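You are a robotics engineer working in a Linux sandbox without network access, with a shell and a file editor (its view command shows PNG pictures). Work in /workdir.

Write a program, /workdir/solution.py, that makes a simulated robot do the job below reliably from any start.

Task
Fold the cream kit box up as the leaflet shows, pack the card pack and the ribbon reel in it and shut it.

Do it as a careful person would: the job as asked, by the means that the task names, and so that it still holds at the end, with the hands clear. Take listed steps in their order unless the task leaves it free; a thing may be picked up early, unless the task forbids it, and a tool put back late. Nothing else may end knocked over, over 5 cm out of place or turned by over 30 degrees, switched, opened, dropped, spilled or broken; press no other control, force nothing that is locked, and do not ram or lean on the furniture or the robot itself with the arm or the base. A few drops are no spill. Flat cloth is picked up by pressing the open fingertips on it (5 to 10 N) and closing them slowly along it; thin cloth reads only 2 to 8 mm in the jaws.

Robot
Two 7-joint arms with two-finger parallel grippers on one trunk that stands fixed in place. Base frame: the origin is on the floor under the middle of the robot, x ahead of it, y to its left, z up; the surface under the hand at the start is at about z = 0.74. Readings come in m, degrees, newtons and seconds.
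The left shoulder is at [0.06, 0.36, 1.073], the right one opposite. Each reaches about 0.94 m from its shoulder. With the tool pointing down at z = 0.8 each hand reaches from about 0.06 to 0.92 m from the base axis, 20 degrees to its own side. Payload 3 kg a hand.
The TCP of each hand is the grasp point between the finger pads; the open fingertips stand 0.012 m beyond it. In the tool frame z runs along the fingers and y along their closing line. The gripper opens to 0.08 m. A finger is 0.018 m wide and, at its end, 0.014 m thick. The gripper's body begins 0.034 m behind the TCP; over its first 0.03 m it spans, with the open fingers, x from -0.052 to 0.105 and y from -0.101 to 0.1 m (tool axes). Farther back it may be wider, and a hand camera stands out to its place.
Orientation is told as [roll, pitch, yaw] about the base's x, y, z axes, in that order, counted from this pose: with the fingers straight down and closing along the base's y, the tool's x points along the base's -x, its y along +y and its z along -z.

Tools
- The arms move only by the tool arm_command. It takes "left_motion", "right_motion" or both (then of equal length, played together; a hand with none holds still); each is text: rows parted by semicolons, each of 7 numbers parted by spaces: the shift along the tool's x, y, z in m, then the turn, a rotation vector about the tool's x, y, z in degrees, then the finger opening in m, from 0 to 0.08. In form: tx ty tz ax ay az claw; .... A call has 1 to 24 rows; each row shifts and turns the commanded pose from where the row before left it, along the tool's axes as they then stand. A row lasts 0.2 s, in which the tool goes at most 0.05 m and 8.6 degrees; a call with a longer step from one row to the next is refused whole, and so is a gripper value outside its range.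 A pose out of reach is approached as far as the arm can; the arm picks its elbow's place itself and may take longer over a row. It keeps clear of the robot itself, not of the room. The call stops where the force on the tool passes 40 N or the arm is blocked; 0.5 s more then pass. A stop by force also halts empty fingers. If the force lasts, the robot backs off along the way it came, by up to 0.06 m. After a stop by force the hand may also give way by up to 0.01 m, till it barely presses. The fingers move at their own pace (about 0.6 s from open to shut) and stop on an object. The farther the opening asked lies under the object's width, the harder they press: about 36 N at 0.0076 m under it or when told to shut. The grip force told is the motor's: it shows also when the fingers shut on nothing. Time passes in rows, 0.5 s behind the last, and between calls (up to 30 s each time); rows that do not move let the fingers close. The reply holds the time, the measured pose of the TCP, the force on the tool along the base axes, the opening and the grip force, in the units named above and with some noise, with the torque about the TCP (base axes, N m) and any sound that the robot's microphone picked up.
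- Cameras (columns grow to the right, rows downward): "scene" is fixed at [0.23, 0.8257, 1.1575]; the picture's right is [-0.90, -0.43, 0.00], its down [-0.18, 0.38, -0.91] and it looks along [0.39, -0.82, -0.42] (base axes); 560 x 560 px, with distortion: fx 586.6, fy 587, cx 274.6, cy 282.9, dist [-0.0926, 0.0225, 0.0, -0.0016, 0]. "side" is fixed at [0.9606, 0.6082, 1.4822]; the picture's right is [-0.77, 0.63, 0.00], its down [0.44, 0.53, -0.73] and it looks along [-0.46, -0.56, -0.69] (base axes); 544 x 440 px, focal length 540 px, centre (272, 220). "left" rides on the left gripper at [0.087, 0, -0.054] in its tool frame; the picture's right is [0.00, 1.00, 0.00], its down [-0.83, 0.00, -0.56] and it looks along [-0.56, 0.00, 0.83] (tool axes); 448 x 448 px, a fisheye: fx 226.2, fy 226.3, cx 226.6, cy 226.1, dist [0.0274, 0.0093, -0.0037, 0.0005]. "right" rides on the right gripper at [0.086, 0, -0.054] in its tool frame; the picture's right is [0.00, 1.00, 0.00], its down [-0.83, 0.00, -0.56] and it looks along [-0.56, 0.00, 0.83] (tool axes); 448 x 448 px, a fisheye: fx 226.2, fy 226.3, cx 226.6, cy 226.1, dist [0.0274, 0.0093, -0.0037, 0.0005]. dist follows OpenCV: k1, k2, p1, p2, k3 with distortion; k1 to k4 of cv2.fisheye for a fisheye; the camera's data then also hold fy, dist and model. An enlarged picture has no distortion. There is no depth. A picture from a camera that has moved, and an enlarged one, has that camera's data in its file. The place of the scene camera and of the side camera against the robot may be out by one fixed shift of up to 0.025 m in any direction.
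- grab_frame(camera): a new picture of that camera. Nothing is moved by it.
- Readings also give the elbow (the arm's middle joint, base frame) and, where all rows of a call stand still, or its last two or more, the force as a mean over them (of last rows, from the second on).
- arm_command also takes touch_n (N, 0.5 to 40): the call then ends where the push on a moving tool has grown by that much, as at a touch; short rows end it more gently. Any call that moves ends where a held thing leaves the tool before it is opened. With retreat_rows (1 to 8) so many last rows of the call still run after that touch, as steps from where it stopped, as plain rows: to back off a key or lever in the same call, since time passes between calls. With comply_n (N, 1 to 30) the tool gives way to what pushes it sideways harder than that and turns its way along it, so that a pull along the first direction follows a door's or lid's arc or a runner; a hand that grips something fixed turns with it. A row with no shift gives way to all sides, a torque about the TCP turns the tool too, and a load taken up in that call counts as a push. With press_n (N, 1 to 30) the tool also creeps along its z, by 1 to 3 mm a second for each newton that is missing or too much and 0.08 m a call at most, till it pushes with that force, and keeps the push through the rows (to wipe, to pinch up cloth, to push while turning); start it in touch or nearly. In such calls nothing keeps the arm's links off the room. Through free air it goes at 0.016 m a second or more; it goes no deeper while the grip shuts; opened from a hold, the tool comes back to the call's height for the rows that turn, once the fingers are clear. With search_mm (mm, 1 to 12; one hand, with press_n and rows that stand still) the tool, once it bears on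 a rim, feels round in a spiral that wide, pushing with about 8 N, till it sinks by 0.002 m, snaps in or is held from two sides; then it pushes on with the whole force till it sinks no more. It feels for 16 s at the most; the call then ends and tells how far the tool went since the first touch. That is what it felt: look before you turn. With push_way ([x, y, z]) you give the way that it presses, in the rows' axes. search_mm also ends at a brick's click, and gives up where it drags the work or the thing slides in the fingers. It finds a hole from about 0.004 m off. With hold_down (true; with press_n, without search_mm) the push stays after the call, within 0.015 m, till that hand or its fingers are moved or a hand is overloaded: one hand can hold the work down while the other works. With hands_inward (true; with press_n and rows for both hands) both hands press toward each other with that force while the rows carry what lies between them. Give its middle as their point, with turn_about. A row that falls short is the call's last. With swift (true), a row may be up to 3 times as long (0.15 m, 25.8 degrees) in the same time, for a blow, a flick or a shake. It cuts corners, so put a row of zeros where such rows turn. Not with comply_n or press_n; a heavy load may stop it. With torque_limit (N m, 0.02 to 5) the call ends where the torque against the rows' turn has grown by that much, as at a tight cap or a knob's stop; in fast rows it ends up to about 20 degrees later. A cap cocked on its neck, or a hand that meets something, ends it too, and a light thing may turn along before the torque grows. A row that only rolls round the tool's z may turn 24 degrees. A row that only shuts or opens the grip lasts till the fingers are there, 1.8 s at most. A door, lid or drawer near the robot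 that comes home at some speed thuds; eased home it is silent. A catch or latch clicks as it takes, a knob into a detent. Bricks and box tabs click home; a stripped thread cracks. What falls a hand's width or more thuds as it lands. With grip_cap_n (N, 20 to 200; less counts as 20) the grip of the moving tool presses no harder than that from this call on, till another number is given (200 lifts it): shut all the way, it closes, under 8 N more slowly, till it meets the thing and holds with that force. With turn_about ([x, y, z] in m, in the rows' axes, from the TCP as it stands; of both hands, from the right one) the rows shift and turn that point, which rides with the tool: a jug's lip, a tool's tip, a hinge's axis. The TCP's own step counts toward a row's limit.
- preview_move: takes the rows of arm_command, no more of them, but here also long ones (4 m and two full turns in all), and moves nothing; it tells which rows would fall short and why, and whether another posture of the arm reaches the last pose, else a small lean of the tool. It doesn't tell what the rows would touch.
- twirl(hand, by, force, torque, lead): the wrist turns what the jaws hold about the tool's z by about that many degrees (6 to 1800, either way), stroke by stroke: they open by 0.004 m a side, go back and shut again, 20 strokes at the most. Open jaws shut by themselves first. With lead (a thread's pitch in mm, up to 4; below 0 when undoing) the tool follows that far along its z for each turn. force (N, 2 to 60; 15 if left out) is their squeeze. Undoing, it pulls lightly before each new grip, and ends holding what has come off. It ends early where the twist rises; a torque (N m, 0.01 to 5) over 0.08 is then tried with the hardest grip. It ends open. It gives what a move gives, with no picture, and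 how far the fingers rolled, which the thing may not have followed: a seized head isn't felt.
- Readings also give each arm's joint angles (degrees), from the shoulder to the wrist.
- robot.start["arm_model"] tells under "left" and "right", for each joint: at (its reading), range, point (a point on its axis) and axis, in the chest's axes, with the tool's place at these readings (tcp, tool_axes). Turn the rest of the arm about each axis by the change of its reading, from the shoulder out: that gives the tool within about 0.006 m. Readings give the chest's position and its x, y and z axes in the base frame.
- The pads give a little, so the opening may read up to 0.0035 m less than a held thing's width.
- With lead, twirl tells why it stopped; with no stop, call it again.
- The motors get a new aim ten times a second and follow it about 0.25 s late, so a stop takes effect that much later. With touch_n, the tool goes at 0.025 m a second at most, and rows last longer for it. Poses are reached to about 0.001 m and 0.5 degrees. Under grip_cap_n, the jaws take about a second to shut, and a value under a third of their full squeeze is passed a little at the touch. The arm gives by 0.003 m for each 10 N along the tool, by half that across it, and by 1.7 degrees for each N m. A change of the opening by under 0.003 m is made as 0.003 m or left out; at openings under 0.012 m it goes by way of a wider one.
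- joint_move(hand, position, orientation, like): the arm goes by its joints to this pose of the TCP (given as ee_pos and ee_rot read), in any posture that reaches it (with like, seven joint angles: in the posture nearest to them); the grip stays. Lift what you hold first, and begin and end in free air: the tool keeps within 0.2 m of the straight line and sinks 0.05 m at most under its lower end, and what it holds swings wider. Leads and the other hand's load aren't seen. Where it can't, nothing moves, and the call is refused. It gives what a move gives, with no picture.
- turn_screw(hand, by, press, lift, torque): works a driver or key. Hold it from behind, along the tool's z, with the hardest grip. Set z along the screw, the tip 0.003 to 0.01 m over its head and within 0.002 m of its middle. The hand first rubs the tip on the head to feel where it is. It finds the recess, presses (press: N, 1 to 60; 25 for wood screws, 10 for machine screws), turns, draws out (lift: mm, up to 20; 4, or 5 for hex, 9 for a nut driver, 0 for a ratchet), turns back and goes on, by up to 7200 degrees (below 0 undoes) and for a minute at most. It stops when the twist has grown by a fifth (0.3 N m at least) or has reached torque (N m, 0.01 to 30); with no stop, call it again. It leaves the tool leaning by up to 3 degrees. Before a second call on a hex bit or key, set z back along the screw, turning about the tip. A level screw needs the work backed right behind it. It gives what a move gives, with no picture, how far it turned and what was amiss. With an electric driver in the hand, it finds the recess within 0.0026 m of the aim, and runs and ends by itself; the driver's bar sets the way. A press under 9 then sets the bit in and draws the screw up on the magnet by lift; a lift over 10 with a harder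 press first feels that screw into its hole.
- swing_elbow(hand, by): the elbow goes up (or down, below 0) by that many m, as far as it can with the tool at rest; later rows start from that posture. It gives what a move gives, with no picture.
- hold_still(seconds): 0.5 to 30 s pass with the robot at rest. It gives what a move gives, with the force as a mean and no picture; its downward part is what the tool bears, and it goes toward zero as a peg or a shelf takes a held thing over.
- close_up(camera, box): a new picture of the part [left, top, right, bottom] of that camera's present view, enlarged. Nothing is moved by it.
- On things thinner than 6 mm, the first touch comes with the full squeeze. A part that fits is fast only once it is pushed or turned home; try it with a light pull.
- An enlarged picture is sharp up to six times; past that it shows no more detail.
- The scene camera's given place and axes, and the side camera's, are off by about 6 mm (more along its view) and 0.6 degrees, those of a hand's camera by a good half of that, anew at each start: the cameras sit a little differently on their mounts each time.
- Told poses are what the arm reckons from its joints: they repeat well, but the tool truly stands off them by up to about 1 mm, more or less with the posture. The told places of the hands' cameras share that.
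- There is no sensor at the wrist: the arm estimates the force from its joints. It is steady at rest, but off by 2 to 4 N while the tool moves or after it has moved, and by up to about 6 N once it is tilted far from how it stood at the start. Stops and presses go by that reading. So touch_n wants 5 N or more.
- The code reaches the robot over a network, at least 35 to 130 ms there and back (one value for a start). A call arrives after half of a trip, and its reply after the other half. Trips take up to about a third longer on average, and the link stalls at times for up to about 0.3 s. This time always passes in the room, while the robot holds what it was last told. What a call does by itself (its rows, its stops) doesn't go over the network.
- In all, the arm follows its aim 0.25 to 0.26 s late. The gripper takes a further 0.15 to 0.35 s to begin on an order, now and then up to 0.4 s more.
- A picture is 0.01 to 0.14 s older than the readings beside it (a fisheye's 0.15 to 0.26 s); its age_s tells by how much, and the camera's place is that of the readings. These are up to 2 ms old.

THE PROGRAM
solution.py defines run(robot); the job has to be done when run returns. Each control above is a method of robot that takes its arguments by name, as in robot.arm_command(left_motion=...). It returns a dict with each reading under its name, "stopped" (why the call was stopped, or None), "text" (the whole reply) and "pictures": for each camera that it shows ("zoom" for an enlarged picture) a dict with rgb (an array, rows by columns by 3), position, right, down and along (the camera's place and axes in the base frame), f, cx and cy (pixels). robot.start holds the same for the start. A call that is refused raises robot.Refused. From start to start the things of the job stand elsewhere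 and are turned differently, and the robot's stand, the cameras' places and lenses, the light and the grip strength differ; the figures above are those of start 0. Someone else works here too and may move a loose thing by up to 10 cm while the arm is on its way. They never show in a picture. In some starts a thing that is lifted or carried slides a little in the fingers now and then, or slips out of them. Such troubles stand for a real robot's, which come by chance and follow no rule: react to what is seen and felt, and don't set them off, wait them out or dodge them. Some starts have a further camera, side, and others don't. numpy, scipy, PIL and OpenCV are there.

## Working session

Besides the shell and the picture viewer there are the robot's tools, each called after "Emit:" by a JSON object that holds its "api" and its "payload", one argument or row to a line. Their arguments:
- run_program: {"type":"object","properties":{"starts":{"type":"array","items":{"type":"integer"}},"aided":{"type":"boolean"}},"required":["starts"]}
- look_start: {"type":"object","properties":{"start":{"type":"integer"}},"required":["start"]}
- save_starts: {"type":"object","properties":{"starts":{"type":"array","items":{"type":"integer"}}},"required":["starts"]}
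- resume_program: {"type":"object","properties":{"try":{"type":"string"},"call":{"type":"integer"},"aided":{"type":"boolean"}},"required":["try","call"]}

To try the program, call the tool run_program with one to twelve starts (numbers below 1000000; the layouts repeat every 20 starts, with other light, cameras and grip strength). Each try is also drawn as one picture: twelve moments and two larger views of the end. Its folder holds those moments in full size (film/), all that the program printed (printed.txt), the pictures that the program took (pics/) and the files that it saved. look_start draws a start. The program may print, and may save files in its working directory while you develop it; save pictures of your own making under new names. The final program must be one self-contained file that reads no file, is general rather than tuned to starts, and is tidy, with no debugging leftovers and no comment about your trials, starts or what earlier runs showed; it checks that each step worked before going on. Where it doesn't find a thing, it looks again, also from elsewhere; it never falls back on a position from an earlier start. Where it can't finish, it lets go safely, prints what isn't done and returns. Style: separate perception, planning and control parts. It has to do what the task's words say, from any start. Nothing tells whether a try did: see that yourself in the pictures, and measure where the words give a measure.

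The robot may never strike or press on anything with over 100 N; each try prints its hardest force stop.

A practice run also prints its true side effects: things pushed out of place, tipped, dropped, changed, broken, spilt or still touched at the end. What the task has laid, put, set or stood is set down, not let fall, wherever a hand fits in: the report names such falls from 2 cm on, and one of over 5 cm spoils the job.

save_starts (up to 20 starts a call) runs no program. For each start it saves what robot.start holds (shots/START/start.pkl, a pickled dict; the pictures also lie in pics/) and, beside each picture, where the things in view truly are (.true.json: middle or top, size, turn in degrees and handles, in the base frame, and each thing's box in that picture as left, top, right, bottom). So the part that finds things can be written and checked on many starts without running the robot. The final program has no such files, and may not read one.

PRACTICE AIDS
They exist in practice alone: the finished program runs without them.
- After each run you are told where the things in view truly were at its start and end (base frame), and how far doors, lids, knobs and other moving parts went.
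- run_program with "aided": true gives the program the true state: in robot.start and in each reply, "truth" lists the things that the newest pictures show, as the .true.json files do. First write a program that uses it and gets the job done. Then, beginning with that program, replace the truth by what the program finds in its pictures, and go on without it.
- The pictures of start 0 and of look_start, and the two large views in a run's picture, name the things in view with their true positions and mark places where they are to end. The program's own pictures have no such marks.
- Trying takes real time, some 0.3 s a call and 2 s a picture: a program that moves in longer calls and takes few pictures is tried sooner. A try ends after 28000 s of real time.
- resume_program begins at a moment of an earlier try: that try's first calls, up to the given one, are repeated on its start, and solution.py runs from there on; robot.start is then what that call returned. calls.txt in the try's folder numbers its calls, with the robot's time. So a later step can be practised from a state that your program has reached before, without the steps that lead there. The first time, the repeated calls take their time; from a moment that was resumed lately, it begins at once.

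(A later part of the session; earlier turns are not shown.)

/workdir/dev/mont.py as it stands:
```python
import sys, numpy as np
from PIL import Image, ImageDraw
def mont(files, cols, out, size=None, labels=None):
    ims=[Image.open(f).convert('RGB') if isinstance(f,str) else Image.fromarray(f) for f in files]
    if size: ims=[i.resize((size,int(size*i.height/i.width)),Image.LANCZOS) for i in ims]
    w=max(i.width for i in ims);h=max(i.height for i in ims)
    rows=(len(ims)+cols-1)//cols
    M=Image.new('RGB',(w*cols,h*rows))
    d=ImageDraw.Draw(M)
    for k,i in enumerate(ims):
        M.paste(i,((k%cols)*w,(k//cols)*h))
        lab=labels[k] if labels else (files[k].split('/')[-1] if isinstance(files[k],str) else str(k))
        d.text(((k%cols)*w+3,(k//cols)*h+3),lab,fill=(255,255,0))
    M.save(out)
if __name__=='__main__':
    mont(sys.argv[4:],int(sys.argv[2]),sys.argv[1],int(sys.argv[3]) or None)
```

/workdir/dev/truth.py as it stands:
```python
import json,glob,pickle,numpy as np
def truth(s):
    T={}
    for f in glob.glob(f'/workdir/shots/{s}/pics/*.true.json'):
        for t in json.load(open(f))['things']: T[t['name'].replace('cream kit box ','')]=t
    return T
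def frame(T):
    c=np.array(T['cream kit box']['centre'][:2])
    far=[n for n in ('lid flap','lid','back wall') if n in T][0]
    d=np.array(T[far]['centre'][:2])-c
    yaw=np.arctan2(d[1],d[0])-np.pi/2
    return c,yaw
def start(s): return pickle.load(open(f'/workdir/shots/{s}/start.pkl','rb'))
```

View /workdir/dev/m.png

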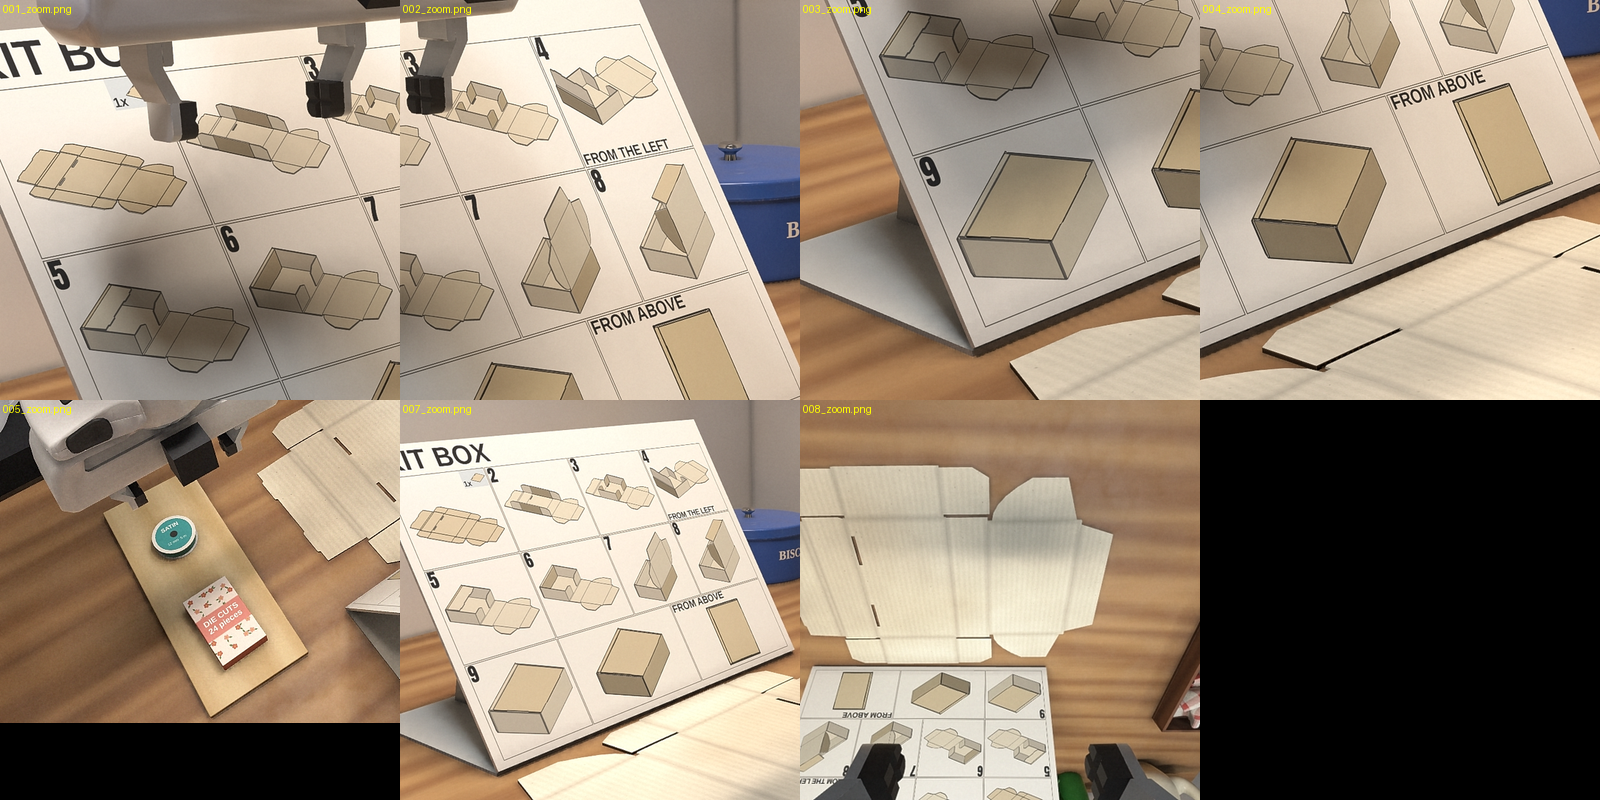

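```bash
cd /workdir; cat runs/045_start16/log.txt | cut -c1-200; tail -n 30 runs/045_start16/printed.txt | cut -c1-600; ls runs/045_start16 runs/045_start16/pics | tail -30
```

```text
flap bw=-0.0 l=0.0 lf=151.6 llw=87.6 rlw=83.8 [-0.4  1.2  1.1] [ 45.3 213.3  17.3]
flap 10 bw=-0.0 l=-0.0 lf=164.6 llw=87.6 rlw=83.8 [-1.5  0.2  2.5] [ 45.3 210.9  10.9]
flap 7 bw=-0.0 l=-0.0 lf=170.5 llw=87.6 rlw=83.8 [-0.8 -1.3  1.1] [ 45.3 210.6   7.5]
flap 5 bw=-0.0 l=-0.0 lf=172.0 llw=87.6 rlw=83.8 [-1.2 -0.2  4.4] [ 45.3 211.3   6.8]
flap bw=-0.0 l=-0.0 lf=172.0 llw=87.6 rlw=83.8 [-1.3 -0.2  4.4]
flap bw=0.0 l=-0.0 lf=103.6 llw=87.6* rlw=83.8 box[ -3 -14] y5 t0
   stopped stopped in row 1 (right hand): the force on the tool changed by as muc
touch 22.33489885863539 [-0.   3.3 19.6] [-1.3 -0.4  3. ]
   pre [-0.4  3.6 19.9]
bar [-0.1  2.4 18.5] [ 0.5  3.  27.3] box[0 0] y5 t0
anchor     #220 t=520 R [-0.1  2.4 18.5] e[0. 0. 0.] F[ 2.7  4.3 26. ] box[0 0 1] y5 t0
pinched 0.0026 [-2.   0.7 -0.4] bw=0.0 l=-0.0 lf=103.6 llw=87.6* rlw=89.6
b10 #224 F[-2.4 -0.1 -1.8] bw=9.1 l=4.6 lf=103.6 llw=87.6* rlw=89.5 box[0 0] y5 t0
b20 #225 F[-1.3  0.4 -4.2] bw=19.0 l=4.5 lf=103.6 llw=87.6* rlw=89.6 box[1 0] y4 t0
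b32 #226 F[-2.   2.2 -3.5] bw=31.0 l=4.7 lf=103.6 llw=87.6* rlw=89.6 box[1 0] y4 t0
b48 #227 F[-1.8  1.1 -4.1] bw=47.3 l=4.4 lf=103.5 llw=87.6* rlw=89.9 box[1 0] y5 t0
down #229 F[-0.8 -1.7  0. ] bw=18.7 l=1.5 lf=103.5 llw=87.6* rlw=90.1 box[ 1 -1] y4 t0
free #231 bw=18.1 l=-0.0 lf=103.5 llw=87.6* rlw=89.4 box[ 0 -1] y4 t0
behind     #232 t=546 L [ -0.6 259.7  40.5] e[-0.6 -0.3  0.6] F[ 0.2  0.4 -0.9] box[ 1 -1  1] y4 t0
[ 19   0 103]#233 F[0.  5.1 0. ] bw=18.4 l=-0.3 lf=103.5 llw=87.6 rlw=89.4* box[ 1 -1] y4 t0
[ 30   2 105]#234 F[ 1.5  2.  -1.9] bw=29.3 l=2.4 lf=103.5 llw=87.6 rlw=89.4* box[ 1 -1] y4 t0
[ 45   3 107]#235 F[-1.   2.9  0. ] bw=42.6 l=6.1 lf=103.5 llw=87.6 rlw=89.4* box[ 1 -1] y4 t0
[ 60   4 100]#236 F[ 0.1  2.9 -0.7] bw=56.6 l=8.3 lf=103.5 llw=87.6 rlw=89.4* box[ 1 -1] y4 t0
[75  4 88] #237 F[-0.9  2.7 -0.8] bw=71.8 l=8.3 lf=103.5 llw=87.6 rlw=89.4* box[ 1 -1] y4 t0
[90  6 80] #238 F[-1.2  0.7 -0.3] bw=88.3 l=7.6 lf=103.5 llw=87.6 rlw=89.4* box[ 1 -1] y4 t0
back       #239 t=566 L [ -1.2  68.4 132.1] e[-1.2 -0.  -0.4] F[-1.2  0.7 -0.3] box[ 1 -1  1] y4 t0
[60  4 95] #240 F[ 0.8  2.6 -1. ] bw=60.2 l=2.8 lf=103.5 llw=87.6 rlw=89.4* box[ 1 -1] y4 t0
[ 38   2 103]#241 F[ 0.1  1.5 -0.5] bw=43.8 l=0.7 lf=103.5 llw=87.6 rlw=89.4* box[ 1 -1] y4 t0
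bw=43.8 l=0.7 lf=103.5 llw=87.6 rlw=89.4*
lid up     #242 t=572 L [ -0.4 259.6 100.2] e[-0.4 -0.4  0.2] F[-0.5  2.2 -2.2] box[ 1 -1  1] y4 t0
card pack 0.0533 [-0.2 -0.3  0.3]
   stopped stopped in row 1 (right hand): the force on the tool changed by as muc
down [24.5  3.1  9.2] [-1.5 -1.   2.1]
[24.3  3.3 11. ] box[0 1] y4 t0
packed     #252 t=592 R [ 23.8   1.8 109. ] e[0. 0. 0.] F[-0.4 -2.1 -0.9] box[0 0 1] y4 t0
ribbon reel 0.0504 [-0.1 -0.8  0.3]
   stopped stopped in row 1 (right hand): the force on the tool changed by as muc
down [-35.2   4.   10.6] [-1.2  0.7  1.5]
[-36.8   3.6  11. ] box[0 0] y4 t0
packed     #261 t=608 R [-36.2   3.6 110.3] e[0. 0. 0.] F[-0.4 -0.6 -1.9] box[0 0 1] y4 t0
   pre [-2.5 -1.4  9.8]
hold right [-107.   -69.9   53. ] F[-2.1 -0.5 23.8] tare[-0.9  0.6 -0.6] box[0 0] y4 t0
h7         #266 t=617 R [-107.   -69.9   53. ] e[0. 0. 0.] F[-3.   0.1 23.2] box[0 0 2] y4 t0
[50  8 95] #267 F[-0.7  2.1 -0.2] bw=54.0 l=0.7 lf=103.5 llw=87.6 rlw=89.4 box[0 0] y4 t0
[70 10 90] #268 F[-0.2  2.2 -0.9] bw=73.3 l=3.1 lf=103.5 llw=87.6 rlw=89.4 box[0 0] y4 t1
[90 20 88] #269 F[-0.6  3.  -0.5] bw=90.5 l=16.5 lf=103.5 llw=87.6 rlw=89.4 box[ 0 -1] y4 t2
[90 36 80] #270 F[1.2 1.9 0.2] bw=90.5 l=34.5 lf=103.5 llw=87.6 rlw=89.4 box[ 0 -1] y4 t1
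[90 49 70] #271 F[-0.7  1.3  0.8] bw=90.5 l=47.7 lf=103.5 llw=87.6 rlw=89.4 box[ 0 -1] y4 t0
[90 58 70] #272 F[0.1 2.1 0.6] bw=90.5 l=57.0 lf=103.5 llw=87.6 rlw=89.4 box[ 1 -1] y4 t0
[90 65 70] #273 F[-0.9  3.1  0. ] bw=90.5 l=64.4 lf=103.5 llw=87.6 rlw=89.4 box[ 1 -1] y4 t0
[90 70 70] #274 F[-0.3  3.2  0. ] bw=90.5 l=69.2 lf=103.5 llw=87.6 rlw=89.4 box[ 1 -1] y4 t0
[90 76 70] #275 F[0.5 1.2 1.4] bw=90.4 l=75.7 lf=103.4 llw=87.6 rlw=89.4 box[ 1 -1] y4 t0
[90 84 70] #276 F[-0.4  2.9  1.2] bw=90.5 l=86.1 lf=103.2 llw=87.8 rlw=89.4 box[ 1 -1] y4 t0
off bw=90.2 l=87.0 lf=103.2 llw=87.9 rlw=89.4 box[ 1 -1] y4 t0
off bw=90.3 l=87.0 lf=103.2 llw=87.9 rlw=89.4 box[ 1 -1] y4 t0
[90 89 70] #279 F[-2.2  0.8  2. ] bw=90.4 l=91.6 lf=103.1 llw=88.0 rlw=89.4 box[1 0] y4 t0
[90 93 70] #280 F[-3.9  2.6 10.2] bw=90.5 l=93.3 lf=102.4 llw=88.1 rlw=89.4 box[1 0] y4 t0
bw=90.5 l=93.3 lf=103.1 llw=88.1 rlw=89.3 None
bw=71.5 l=56.1 lf=103.0 llw=87.7 rlw=89.3
bw=71.6 l=56.1 lf=103.0 llw=87.7 rlw=89.3
end        #284 t=670 L [  1.8 299.8 201. ] e[ 1.8 -0.2  1. ] F[-1.2 -0.5 -1.3] box[4 5 1] y3 t0
runs/045_start16:
calls.txt
film
film.png
log.txt
pics
printed.txt
solution.py

runs/045_start16/pics:
334_zoom.json
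334_zoom.png
335_zoom.json
335_zoom.png
```

```bash
cd /workdir; python3 dev/mont.py dev/m.png 2 700 runs/045_start16/pics/*_zoom.png; cat runs/044_start16/log.txt | tail -30 | cut -c1-200
```

```text
   pre [-0.8 -1.1 10. ]
hold right [-107.9  -63.7   54.8] F[-1.7 -1.7 23.2] tare[-1.4  1.7  1.4] box[0 0] y5 t0
h7         #264 t=611 R [-107.9  -63.7   54.8] e[0. 0. 0.] F[-3.   0.1 24.6] box[0 0 2] y5 t0
[50  8 95] #265 F[-0.8  1.9 -1.1] bw=50.2 l=7.1 lf=81.8 llw=87.6 rlw=83.7 box[0 0] y5 t0
[70 10 90] #266 F[-0.2  0.6 -1.5] bw=69.7 l=9.0 lf=81.8 llw=87.6 rlw=83.7 box[0 0] y5 t0
[90 20 88] #267 F[-2.1  1.8  0.5] bw=90.5 l=17.8 lf=81.8 llw=87.6 rlw=83.7 box[1 0] y5 t1
[90 36 80] #268 F[-1.1  2.2  2.1] bw=90.5 l=34.5 lf=81.8 llw=87.6 rlw=83.7 box[1 0] y5 t0
[90 49 70] #269 F[0.8 0.6 2. ] bw=90.5 l=47.4 lf=84.4 llw=87.6 rlw=85.5 box[1 0] y5 t0
[90 58 70] #270 F[-5.   9.8 11.4] bw=90.5 l=52.4 lf=84.8 llw=87.6 rlw=86.6 box[1 0] y5 t0
[90 65 70] #271 F[-8.2 21.1 29.3] bw=90.5 l=52.7 lf=84.9 llw=87.6 rlw=86.6 box[ 2 -2] y5 t0
ABORT stopped in row 4 (left hand): the force on the tool passed its limit at 44 N (the readings are from after the stop); the commanded pose is now the measured one [13.3, 21.5, 21.8, 133.2, 10.8, 17
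abort      #272 t=627 L [-32.2  17.3  94.5] e[ 2.7  7.4 16.7] F[-0.8  1.9  2.2] R [-106.1  -65.5   55.1] e[ 1.6 -2.   0.3] F[ 3.  -1.7  0.1] box[ 3 -3  1] y5 t0
```

```bash
cd /workdir; cat dev/e13.py; cat dev/dry.py; cat dev/clear.py; cat dev/model.py
```

```text
def run(robot):
    g=Rig(robot); g.setbox(); g.n=259
    RR=ori(90,0,-14); tip=(-107,-63.5,56)
    g.go(right=g.P((-107,-63.5,110),RR)+(0.08,),tail=2); hold(g,'right',tip,RR,25); g.setbox(); g.show('h7')
    lkeys(g,[(38,2,103,48),(50,8,95,45),(70,10,90,25),(90,20,88,12),(90,36,80,12),(90,49,70,14),(90,58,70,14),(90,65,70,14),(90,70,70,14),(90,76,70,14)],X=-35)
    g.snap('scene',(0,0,60),0.14); g.snap('side',(0,0,60),0.14)
    lkeys(g,[(90,76,70,14),(90,82,70,14)],X=-35); wait(g,5)
    g.sync('right'); p,R=g.cmd['right']; g.go(right=[(p+V(0,0,0.010),R),(p+g.B@V(0,-0.04,0.014),R)],step=0.01,tail=1); log('off',short(g,LD),boxnow(g)); g.sync('right')
    g.go(right=[g.P((0,-200,150),ori(90))],tail=1); log('off',short(g,LD),boxnow(g))
    lkeys(g,[(90,82,70,14),(90,89,70,10),(90,93,70,10)],X=-35); wait(g,10); log(short(g,LD),g.r.get('heard'))
    release(g,'left',100); log(short(g,LD)); wait(g,10); log(short(g,LD)); g.go(left=g.P((0,300,200),ori(-90))); g.show('end')
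    g.snap('scene',(0,0,50),0.14); g.snap('side',(0,0,50),0.14)
"""dry run of solution.py: kinematics and clearances only"""
import sys, os, json
sys.path.insert(0,'/workdir/dev')
from clear import *
class Fake:
    class Refused(Exception): pass
    def __init__(s,start,pose=None):
        s.start=dict(TR.start(start)); T=TR.truth(start)
        if pose is not None:
            c0,y0=TR.frame(T); c0=V(*c0,0); Rr=rz(pose[2]-np.degrees(y0)); c1=V(pose[0],pose[1],0)
            for t in T.values():
                if t['name'].startswith('cream'):
                    for k in ('centre','pivot'):
                        if k in t: t[k]=list(Rr@(V(*t[k])-c0)+c1)
        s.start['truth']=list(T.values())
        s.q={h:np.array(s.start[h+'_joint angles'],float) for h in ('left','right')}
        s.p={h:(V(*s.start[h+'_ee_pos']),rpy(s.start[h+'_ee_rot']),0.08) for h in s.q}
        for h in s.q: s.q[h],_=track(h,s.q[h],*s.p[h][:2])
        s.t=0; s.reset()
    def reset(s): s.hh=(999,); s.aa=(999,); s.err=0; s.lim=(999,); s.wall=9
    def reply(s):
        r={'t':s.t,'stopped':None,'text':''}
        for h in s.q:
            p,R,g=s.p[h]; r[h+'_ee_pos']=list(p); r[h+'_ee_rot']=list(Rot.from_matrix(R@DOWN).as_euler('xyz',degrees=True))
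            r[h+'_ft_force']=[0,0,0]; r[h+'_ft_torque']=[0,0,0]; r[h+'_finger_gap']=g; r[h+'_joint angles']=list(s.q[h]); r[h+'_gripper_force']=0
        return r
    def arm_command(s,left_motion=None,right_motion=None,**kw):
        M={h:[[float(v) for v in r.split()] for r in m.split(';')] for h,m in (('left',left_motion),('right',right_motion)) if m}
        n=len(next(iter(M.values()))); assert n<=24
        for i in range(n):
            for h,m in M.items():
                p,R,g=s.p[h]; r=m[i]
                s.p[h]=(p+R@V(*r[:3]),R@Rot.from_rotvec(r[3:6],degrees=True).as_matrix(),r[6])
                s.q[h],e=track(h,s.q[h],*s.p[h][:2]); s.err=max(s.err,e)
                lo,hi=np.array(AM[h]['range']).T; d=np.minimum(s.q[h]-lo,hi-s.q[h]); s.lim=min(s.lim,(round(d.min()),h[0],int(d.argmin())+1))
            s.t+=0.2; s.wall=min(s.wall,min(min(a[1],b[1])-r for n,a,b,r in caps('right',s.q['right'])))
            if i%3==2 or i==n-1:
                if np.linalg.norm(s.p['left'][0]-s.p['right'][0])<0.3: s.hh=min(s.hh,hand_hand(s.p['left'],s.p['right']))
                s.aa=min(s.aa,arms(s.q['left'],s.q['right'],s.p['left'],s.p['right']))
        s.t+=0.5
        return s.reply()
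    def hold_still(s,seconds): s.t+=seconds; return s.reply()
    def close_up(s,**k): return s.reply()
    def grab_frame(s,**k): return s.reply()
if __name__=='__main__':
    pose=[float(v) for v in sys.argv[2:5]] or None
    F=Fake(int(sys.argv[1]),pose); G={}
    exec(open('/workdir/solution.py').read(),G)
    G['log']=lambda *a:None
    def show(s,tag,*a,**k):
        print(f'{tag:12s} t={F.t:.0f} hands{F.hh} arms{F.aa} lim{F.lim} err{F.err*1000:.0f} wall{F.wall:.2f}',*([np.round(F.q['left']),np.round(F.q['right'])] if os.environ.get('Q') else [])); F.reset()
    G['Rig'].show=show; G['Rig'].snap=lambda *a,**k:None
    G['angles']=lambda *a:''
    G['run'](F)
from model import *
from scipy.spatial import ConvexHull
from functools import lru_cache
def hull(P,d=7):
    H=ConvexHull(P); eq=np.unique(np.round(H.equations,4),axis=0); pts=[P[H.vertices]]
    for s in H.simplices:
        a,b,c=P[s]; n=max(1,int(max(np.linalg.norm(b-a),np.linalg.norm(c-a),np.linalg.norm(c-b))/d))
        pts.append(np.array([a+(b-a)*i/n+(c-a)*j/n for i in range(n+1) for j in range(n+1-i)]))
    pts=np.vstack(pts); _,i=np.unique(np.round(pts/d*1.2),axis=0,return_index=True)
    return eq,np.vstack([P[H.vertices],pts[i]])
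@lru_cache(None)
def parts(h,g):
    s=1 if h=='left' else -1
    P={'bar':np.vstack([boxc((-18,18),(-97,97),(-34,)),boxc((-20,20),(-102,102),(-42,-90)),boxc((-32,32),(-20,20),(-92,-100)),boxc((-10,10),(-s*102,),(-120,))]),
       'block':boxc((-52,-32),(-20,20),(-84,-44)),
       'cam':boxc((-13,13),(-13,13),(-26,0))@CAMR+V(87,0,-54),
       'stalk':np.vstack([boxc((85,92),(-5,5),(-62,-72)),boxc((20,27),(-5,5),(-95,-105))]),
       'pilot':np.vstack([boxc((-30,30),(s*88,),(-120,-102)),boxc((-42,42),(-30,30),(-150,-102))])}
    for t in (1,-1):
        P['f%d'%t]=np.vstack([boxc((-9,9),(t*g,t*(g+14)),(12,-6)),boxc((-10,10),(t*(g+12),t*(g+26)),(-34,))])
    return {n:hull(p,7 if n[0]!='f' else 5) for n,p in P.items()}
def sd(eq,p): return (p@eq[:,:3].T+eq[:,3]).max(1)
def hand_hand(L,R):
    out=[]
    (pl,Rl,gl),(pr,Rr,gr)=L,R
    M=Rl.T@Rr; t=Rl.T@(pr-pl)*1000
    A=parts('left',round(gl*500)); B=parts('right',round(gr*500))
    for b,(eb,qb) in B.items():
        qb=qb@M.T+t
        for a,(ea,qa) in A.items():
            d=sd(ea,qb).min()
            if d<40: d=max(d,sd(eb,(qa-t)@M).min())
            out.append((round(d),a,b))
    return min(out)
def hand_pts(h,H,skip=()):
    p,R,g=H
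    return {n:q/1000@R.T+p for n,(e,q) in parts(h,round(g*500)).items() if n[0] not in skip}
def pt_caps(P,C):
    out=[]
    for n,a,b,r in C:
        t=np.clip((P-a)@(b-a)/max((b-a)@(b-a),1e-9),0,1)
        out.append((round(1000*(np.linalg.norm(P-a-t[:,None]*(b-a),axis=1).min()-r)),n))
    return min(out)
@lru_cache(None)
def ppts(n):
    P=np.array(PANELS[n][3],float)
    E=np.vstack([P[i]+(P[(i+1)%len(P)]-P[i])*np.linspace(0,1,2+int(np.linalg.norm(P[(i+1)%len(P)]-P[i])/5))[:,None] for i in range(len(P))])
    G=np.array([(x,y) for x in np.arange(P[:,0].min(),P[:,0].max(),10) for y in np.arange(P[:,1].min(),P[:,1].max(),10) if cv2.pointPolygonTest(P.astype(np.float32),(x,y),False)>0]).reshape(-1,2)
    Q=np.vstack([E,G]); return np.c_[Q,np.full(len(Q),1.5)]
def hand_card(h,H,c,B,ang,fingers=False):
    p,R,g=H; out=[(99,'','')]
    for n in PANELS:
        Rp,t=ptf(n,ang); Q=ppts(n)@Rp.T+t; Q=Q[Q[:,2]>5]
        if not len(Q): continue
        Q=((Q/1000@B.T+c)-p)@R*1000
        for a,(e,q) in parts(h,round(g*500)).items():
            if a[0]=='f' and not fingers: continue
            out.append((round(sd(e,Q).min()-1.5),a,n))
    for a,P in hand_pts(h,H,'f').items(): out.append((round((P[:,2].min()-0.743)*1000),a,'flat'))
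    return min(out)
def arms(ql,qr,L,R):
    cl,cr=caps('left',ql),caps('right',qr)
    o=[min((round(1000*(segd(a[1],a[2],b[1],b[2])-a[3]-b[3])),a[0],b[0]) for a in cl for b in cr)]
    for n,P in hand_pts('left',L,'f').items(): d=pt_caps(P,cr); o.append((d[0],n,d[1]))
    for n,P in hand_pts('right',R,'f').items(): d=pt_caps(P,cl); o.append((d[0],d[1],n))
    return min(o)
def track(h,q,p,R):
    c,C,_,_=fk(h,q); w=Rot.from_matrix(R@C.T).as_rotvec(); n=max(1,int(np.linalg.norm(w)/0.15),int(np.linalg.norm(p-c)/0.04))
    for i in range(1,n+1): q,e=ik(h,q,c+(p-c)*i/n,Rot.from_rotvec(w*i/n).as_matrix()@C)
    return q,e
HOME={'left':[5.,4,0,117,0,59,5],'right':[5.,4,0,117,0,59,5]}
def ik_az(h,p,R,az,q=None,it=80):
    q=np.array(HOME[h] if q is None else q,float); lo,hi=np.array(AM[h]['range']).T
    want=V(np.cos(np.radians(az)),np.sin(np.radians(az)),0); z=R[:,2]; want=want-z*(want@z); want/=np.linalg.norm(want)
    wt=R.T@want
    c,C,pt,ax=fk(h,q); d=C.T@(pt[4]-c); sg=np.sign(ax[6]@C[:,2])
    q7=q[6]-sg*np.degrees(np.arctan2(d[0]*wt[1]-d[1]*wt[0],d[0]*wt[0]+d[1]*wt[1]))
    q7=(q7+45+180)%360-180-45
    q[6]=q7
    # start with the wrist offset where it is and swing it over
    c,C,pt,ax=fk(h,q)
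    for _ in range(it):
        c,C,pt,ax=fk(h,q)
        e=np.r_[p-c,0.3*Rot.from_matrix(R@C.T).as_rotvec()]
        if np.linalg.norm(e)<1e-4: break
        e*=min(1,0.05/np.linalg.norm(e))
        J=np.vstack([np.cross(ax,c-pt).T,0.3*ax.T])[:,:6]
        dq=np.degrees(np.linalg.solve(J.T@J+1e-4*np.eye(6),J.T@e)); q[:6]+=dq*min(1,15/np.abs(dq).max())
    return q,np.linalg.norm(e),round(min((q-lo).min(),(hi-q).min()))
from util import *
import truth as TR
S0=TR.start(16); AM=S0['arm_model']; CH=V(0,0,1.073)
def fk(h,q,AM=AM):
    m=AM[h]; R=np.eye(3); t=np.zeros(3); Ts=[]; ax=[]; pt=[]
    for i in range(7):
        a=V(*m['axis'][i]); a/=np.linalg.norm(a); p=V(*m['point'][i])
        ax.append(R@a); pt.append(R@p+t+CH)
        Ri=Rot.from_rotvec(a*np.radians(q[i]-m['at'][i])).as_matrix()
        t=t+R@(p-Ri@p); R=R@Ri
    return R@V(*m['tcp'])+t+CH, R@np.array(m['tool_axes']).T, np.array(pt), np.array(ax)
def ik(h,q,p,R,it=60):
    q=np.array(q,float); lo,hi=np.array(AM[h]['range']).T
    for _ in range(it):
        c,C,pt,ax=fk(h,q)
        e=np.r_[p-c,0.3*Rot.from_matrix(R@C.T).as_rotvec()]
        if np.linalg.norm(e)<1e-4: break
        e*=min(1,0.04/np.linalg.norm(e))
        J=np.vstack([np.cross(ax,c-pt).T,0.3*ax.T])
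        q=np.clip(q+np.degrees(J.T@np.linalg.solve(J@J.T+1e-5*np.eye(6),e)),lo,hi)
    return q,np.linalg.norm(e)
def caps(h,q):
    c,C,pt,ax=fk(h,q); sg=1 if h=='right' else -1
    w=pt[4]; f=ax[4]*sg; a6=-sg*ax[5]; z=C[:,2]; j7=c-z*0.207
    o=np.cross(f,a6)
    return [('upper',pt[1],pt[2],0.06),('elbow',pt[3]-ax[3]*0.06,pt[3]+ax[3]*0.06,0.06),
      ('fore',w-f*0.31,w-f*0.21,0.06),('fore2',w-f*0.2-a6*0.08,w-f*0.0-a6*0.085,0.03),
      ('w6',w-a6*0.065,w+a6*0.01,0.052),('w6b',w,j7,0.045),('l7',j7-z*0.035,j7+z*0.06,0.046)]
def segd(a,b,c,d):
    t=np.linspace(0,1,25)[:,None]; A=a+(b-a)*t; B=c+(d-c)*t
    return np.linalg.norm(A[:,None]-B[None],axis=2).min()
def armdist(ql,qr):
    return sorted((round(1000*(segd(a[1],a[2],b[1],b[2])-a[3]-b[3])),a[0],b[0]) for a in caps('left',ql) for b in caps('right',qr))[:2]
def boxc(x,y,z): return np.array([[a,b,c] for a in x for b in y for c in z],float)
CAMR=np.array([[-0.83,0,-0.56],[0,1,0],[-0.56,0,0.83]])
def hand_parts(gap):
    g=gap*500
    P={'bar':np.vstack([boxc((-20,20),(-95,95),(-34,)),boxc((-28,28),(-101,101),(-45,-90))]),
       'block':boxc((-52,-32),(-20,20),(-84,-44)),
       'cam':boxc((-13,13),(-13,13),(-26,0))@CAMR+V(87,0,-54),
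       'pilot':boxc((-40,40),(0,95),(-135,-100))}
    for s in (1,-1):
        P['f%d'%s]=np.vstack([boxc((-9,9),(s*g,s*(g+14)),(12,-6)),boxc((-10,10),(s*(g+12),s*(g+26)),(-34,))])
    return P
def overlay(pic,h,q,gap,im,pose=None):
    c,C,_,_=fk(h,q)
    if pose: c,C=pose
    for n,p in hand_parts(gap).items():
        u=project(pic,p/1000@C.T+c)
        cv2.polylines(im,[cv2.convexHull((u*16).astype(np.int32))],True,(0,255,0),1,cv2.LINE_AA,4)
    if q is not None:
      sp=np.random.default_rng(0).normal(size=(400,3)); sp/=np.linalg.norm(sp,axis=1)[:,None]
      for n,a,b,r in caps(h,q):
        P=np.vstack([a+sp*r,b+sp*r])
        if ((P-pic['position'])@pic['along']).min()<0.1: continue
        cv2.polylines(im,[cv2.convexHull((project(pic,P)*16).astype(np.int32))],True,(255,0,0),1,cv2.LINE_AA,4)

def sym(h): return h+[(-x,y) for x,y in h[::-1]]
PANELS={
 'base':(None,None,None,sym([(86.5,-66.5),(86.5,66.5)])),
 'front':('base',(0,-66.5),(-1,0),sym([(86.5,-66.5),(88,-73),(88,-119.5)])),
 'top':('front',(0,-119.5),(-1,0),sym([(84,-119.5),(84,-126.5)])),
 'inner':('top',(0,-126.5),(-1,0),sym([(83.7,-126.5),(81,-177.5),(65.5,-177.5),(63.5,-180.5),(31.5,-180.5),(29.5,-177.5)])),
 'back':('base',(0,66.5),(1,0),sym([(86.5,66.5),(86.5,119.6)])),
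 'lid':('back',(0,119.6),(1,0),sym([(82.5,119.6),(82.5,242.7)])),
 'flap':('lid',(0,242.7),(1,0),sym([(77,242.7),(65.3,287)]))}
for n,s in (('L',-1),('R',1)):
    f=lambda h:[(s*x,y) for x,y in h]
    PANELS['side'+n]=('base',(s*86.5,0),(0,-s),f([(86.5,-63.5),(139.5,-63.5),(139.5,63.5),(86.5,63.5)]))
    PANELS['earF'+n]=('side'+n,(0,-63.3),(-1,0),f([(89.5,-63.5),(137.3,-63.5),(137.3,-103),(128,-123),(89.5,-123)]))
    PANELS['earB'+n]=('side'+n,(0,63.3),(1,0),f([(89.5,63.5),(137.3,63.5),(137.3,103),(128,123),(89.5,123)]))
    PANELS['wing'+n]=('lid',(s*82,0),(0,-s),f([(82.5,125.5),(90.5,127.5),(100,133.5),(108.5,143),(118,158),(126.5,175),(126.5,219),(82.5,236)]))
def ptf(n,ang):
    par,pv,ax,_=PANELS[n]
    if par is None: return np.eye(3),np.zeros(3)
    R0,t0=ptf(par,ang); R=Rot.from_rotvec(V(*ax,0)*np.radians(ang.get(n,0))).as_matrix(); p=V(*pv,1.5)
    return R0@R,t0+R0@(p-R@p)
def ppoly(n,ang,z=3):
    R,t=ptf(n,ang); P=np.array(PANELS[n][3],float); return np.c_[P,np.full(len(P),z)]@R.T+t
def draw_box(pic,im,c,yaw,ang={},col=(0,0,255)):
    for n in PANELS:
        P=ppoly(n,ang); P=np.vstack([P[i]+(P[(i+1)%len(P)]-P[i])*np.linspace(0,1,8)[:,None] for i in range(len(P))])
        cv2.polylines(im,[(project(pic,P/1000@rz(yaw).T+c)*16).astype(np.int32)],True,col,1,cv2.LINE_AA,4)
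def up(p,k):
    p=dict(p); p['rgb']=cv2.resize(p['rgb'],None,fx=k,fy=k,interpolation=cv2.INTER_CUBIC)
    for a in ('f','fy'):
        if a in p: p[a]*=k
    for a in ('cx','cy'): p[a]=(p[a]+0.5)*k-0.5
    return p
```

```bash
cd /workdir; tail -n 14 runs/038_start16/solution.py; cat runs/038_start16/log.txt | cut -c1-170 | head -70; sed -n '140,148p' runs/038_start16/calls.txt | cut -c1-200
```

```text
def shut(g):
    anchor_front(g)
    lkeys(g,[(35,5,110,35),(45,8,100,32),(70,10,80,20),(90,20,70,12),(90,36,70,12),(90,45,65,14),(90,55,60,16),(90,65,58,18),(90,72,58,18),(90,77,58,18)])
    g.snap('scene',(0,0,60),0.14); g.snap('side',(0,0,60),0.14)
    g.sync('right'); p,R=g.cmd['right']; g.go(right=[(p+V(0,0,0.002),R),(p+g.B@V(0,-0.05,0.01),R)],step=0.01,tail=1); g.go(right=g.P((0,-200,150),ori(90)))
    lkeys(g,[(90,77,58,18),(90,84,85,6),(90,90,90,0),(90,92,90,0)]); wait(g,10); log(short(g,LD),g.r.get('heard'))
    release(g,'left',100); log(short(g,LD)); wait(g,10); log(short(g,LD)); g.go(left=g.P((0,300,200),ori(-90)))
def run(robot):
    g=Rig(robot); g.setbox(); g.n=136
    if g.r['t']<1: sides(g); ears(g); front(g); scoop(g); to_lid(g); tuck(g); g.show('pre')
    else: seat(g)
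    for n,c,y in (('card pack',(0.539,-0.259,0.756),-85),('ribbon reel',(0.669,-0.255,0.756),-88)): g.T.setdefault(n,dict(centre=c,yaw=y,t=0))
    wings(g); backwall(g); pack(g); shut(g); g.show('end')
    g.snap('scene',(0,0,50),0.14); g.snap('side',(0,0,50),0.14)
w     #137 F[1.1 8.5 0.9] z17.6 gap9.6 4.5 fw=90.5 wt=57.4 iw=121.1 box[0 0] y5 t0 
z10   #138 F[-0.6  6.1  5.1] z12.3 gap9.1 3.0 fw=90.5 wt=59.6 iw=119.8 box[0 0] y5 t0 
z5    #139 F[-5.4  2.8 15.7] z12.0 gap9.1 3.3 fw=90.5 wt=60.8 iw=118.8 box[0 0] y5 t0 
z1    #140 F[-5.6  2.6 22.4] z11.9 gap9.1 3.2 fw=90.3 wt=64.0 iw=115.7 box[0 0] y5 t0 
z-2   #141 F[-7.7  1.7 26.3] z10.9 gap9.6 4.1 fw=89.8 wt=73.7 iw=106.4 box[0 0] y5 t1 
wait  #142 F[-6.8  1.7 24.3] z10.2 gap9.6 3.9 fw=89.6 wt=80.3 iw=100.1 box[0 0] y5 t1 click, click
open  #143 F[-0.7  0.8  0.3] z10.6 gap30.4 0.2 fw=89.6 wt=79.1 iw=100.0 box[0 0] y5 t0 
up    #144 F[-0.9  0.7 -1.3] z67.6 gap30.4 0.1 fw=89.6 wt=79.1 iw=100.0 box[0 0] y5 t0 
   pre [ 2.2 -1.3 14.3]
hold right [-55.5 146.4   8.6] F[ 3.9  2.2 13.8] tare[-1.4 -4.1 15.2] box[0 0] y5 t0
h5         #151 t=357 R [-56.1 146.2   8.6] e[0. 0. 0.] F[ 2.5 -1.9 29. ] box[0 0 2] y5 t0
--- bite right lid wing
in     #154 uz=[43.4  1.4] F[8.6 0.2] rlw=0.8 l=0.5 box[0 0] y5 t0
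up8    #155 uz=[42.5  6.3] F[ 4.7 -0.6] rlw=2.1 l=0.4 box[1 0] y5 t1
up17   #156 uz=[41.4 13.4] F[7.5 0. ] rlw=5.4 l=0.4 box[1 1] y6 t2
up30   #157 uz=[38.9 22.3] F[10.4 -1.7] rlw=9.5 l=0.3 box[1 1] y6 t4
up50   #158 uz=[27.5 32.5] F[3.9 0.5] rlw=43.3 l=0.3 box[1 1] y6 t0
rel    #159 uz=[51.9 37.6] F[-2.  -0.6] rlw=17.2 l=0.2 box[1 1] y6 t0
--- sweep right lid wing
90     #161 uz=[ 3.8 34.6] F[ 4.3 -1. ] rlw=71.1 l=0.2 box[-1  0] y6 t6
o151   #163 uz=[-28.4  20.2] F[0.  1.4] rlw=150.0 l=0.2 box[0 1] y6 t0
rel    #164 uz=[34.4 34.3] F[-1.2 -0.1] rlw=89.4 l=0.2 box[0 1] y6 t0
far wing   #165 t=392 L [125.  206.5  90.1] e[-0.3  0.6  0.7] F[0.7 2.5 0.3] box[0 0 2] y6 t0
   pre [ 3.9 -3.8  9.4]
hold left [ 49.5 228.7  12.8] F[-1.9 -2.6 25.5] tare[-0.3  2.8  1.8] box[-3 -6] y6 t0
h6         #173 t=407 L [ 50.2 234.9  12.8] e[0. 0. 0.] F[-2.2  0.2 27.3] box[0 0 2] y6 t0 | right lid wing=85.8
--- bite left lid wing
in     #176 uz=[44.5  0.5] F[8.8 1.2] llw=0.0 l=-0.0 box[1 0] y6 t0
up8    #177 uz=[43.2  4.1] F[ 6.6 -1.4] llw=3.2 l=-0.1 box[ 2 -1] y6 t0
up17   #178 uz=[41.8 10.3] F[ 5.7 -3.3] llw=10.8 l=-0.2 box[ 3 -1] y6 t0
up30   #179 uz=[38.5 18.8] F[11.2 -0.8] llw=22.5 l=-0.3 box[ 3 -1] y6 t0
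up50   #180 uz=[30.  31.1] F[10.1  3.4] llw=42.3 l=-0.0 box[ 4 -1] y6 t0
rel    #181 uz=[51.9 36. ] F[-0.2 -0.2] llw=16.9 l=-0.0 box[ 4 -1] y6 t0
--- sweep left lid wing
90     #183 uz=[ 2.4 34.7] F[3.2 0. ] llw=87.6 l=-0.0 box[0 0] y7 t0
o151   #185 uz=[-28.7  21.3] F[-0.7  5.6] llw=147.3 l=-0.0 box[0 0] y7 t0
rel    #186 uz=[34.4 34.1] F[-2.2  0.1] llw=87.7 l=-0.0 box[0 0] y7 t0
near wing  #187 t=443 R [-126.6  187.7   90.6] e[-0.7  1.2  1.2] F[ 0.2  2.2 -1.6] box[0 0 2] y7 t0 | right lid wing=84.9
   pre [0.  2.2 8.2]
hold right [-16.3 148.3   6.3] F[-2.5 -0.8 27.1] tare[ 0.3 -2.2  0.6] box[-1  1] y7 t0
h7         #194 t=457 R [-14.8 147.2   6.3] e[0. 0. 0.] F[-2.3 -3.1 27.7] box[0 0 2] y7 t0 | right lid wing=83.8
--- bite lid flap
in     #198 uz=[43.5  0.4] F[12.7  3. ] lf=-0.0 l=0.2 box[0 0] y7 t0
up8    #199 uz=[41.6  4.2] F[ 8.3 -1. ] lf=2.4 l=0.2 box[-1 -1] y6 t0
up17   #200 uz=[39.8 10.2] F[ 7.1 -2.3] lf=10.3 l=0.2 box[-1 -2] y6 t0
up30   #201 uz=[36.1 18.3] F[10.8 -1.6] lf=21.4 l=0.2 box[-2 -2] y5 t0
up50   #202 uz=[28.2 29.7] F[13.7  3.9] lf=39.3 l=0.2 box[-2 -3] y5 t0
rel    #203 uz=[51.9 33.7] F[-0.9 -1.2] lf=15.1 l=0.2 box[-2 -3] y5 t0
--- sweep lid flap
90     #205 uz=[ 2.3 34. ] F[ 4.2 -1.4] lf=87.6 l=0.2 box[0 0] y5 t0
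o157   #207 uz=[-29.6  17.1] F[2.2 3.2] lf=154.8 l=0.2 box[-1  1] y5 t0
rel    #208 uz=[35.2 33.5] F[ 1.3 -1.3] lf=92.4 l=0.2 box[-1  1] y5 t0
flap       #209 t=495 L [ 45.3 285.6  88. ] e[ 0.5  1.1 -0.1] F[-0.5  3.2 -1.1] box[0 0 2] y5 t0
   stopped stopped in row 1 (right hand): the force on the tool changed by as muc
touch 22.33489885863539 [-0.   3.5 19.3] [0.2 0.6 0. ]
   pre [ 0.7  3.  16.9]
bar [ 0.   2.8 18.7] [ 1.3  4.  26.5] box[ 0 -1] y5 t0
anchor     #215 t=504 R [ 0.1  3.8 18.7] e[0. 0. 0.] F[ 1.2  3.1 26.5] box[0 0 1] y5 t0
pinched 0.0026 [-0.6 -1.9  0.4] bw=0.0 l=-0.0 lf=89.1 llw=87.6* rlw=83.8
b10 #219 F[-0.5 -1.5 -1.7] bw=10.0 l=6.8 lf=84.1 llw=87.6* rlw=83.8 box[-1  0] y5 t0
b20 #220 F[-0.6  3.4 -1. ] bw=15.8 l=13.3 lf=80.0 llw=87.6* rlw=83.8 box[-1  0] y6 t0
b32 #221 F[-1.4  3.   1.1] bw=22.1 l=21.6 lf=73.3 llw=87.6* rlw=83.8 box[-1  0] y6 t0
b45 #222 F[-2.1  2.6  0.1] bw=27.4 l=32.3 lf=65.6 llw=87.6* rlw=83.8 box[-1 -1] y6 t0
down #224 F[0.3 2.6 0.2] bw=7.2 l=14.1 lf=80.7 llw=87.6 rlw=83.8* box[-1 -1] y5 t0
free #226 bw=7.3 l=14.1 lf=80.5 llw=87.6 rlw=83.8* box[-1 -1] y5 t0
behind     #227 t=533 L [  0.7 271.2  43.7] e[ 0.7  1.2 -1.3] F[-0.1  1.5 -0.8] box[-1 -1  1] y5 t0
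[ 24   0 118]#228 F[1.4 5.4 0.2] bw=10.8 l=17.6 lf=83.5 llw=87.6* rlw=83.8 box[-1 -1] y5 t0
[ 45   0 100]#229 F[-0.5  5.6  2. ] bw=1.6 l=59.0 lf=83.5 llw=87.6* rlw=83.8 box[-1 -1] y5 t0
[70  0 85] #230 F[-1.9  3.7  1. ] bw=7.2 l=83.4 lf=83.5 llw=87.6* rlw=83.8 box[-1 -1] y5 t0
[89  4 80] #231 F[-1.6 10.7  6.3] bw=17.2 l=89.0 lf=94.1 llw=87.6* rlw=83.6 box[ 0 -2] y5 t0
140 331.1 s arm_command
141 332.5 s arm_command
142 338.0 s hold_still
143 341.7 s arm_command
144 343.0 s arm_command
145 344.6 s arm_command
146 347.6 s arm_command
147 350.0 s arm_command
148 351.9 s arm_command
```

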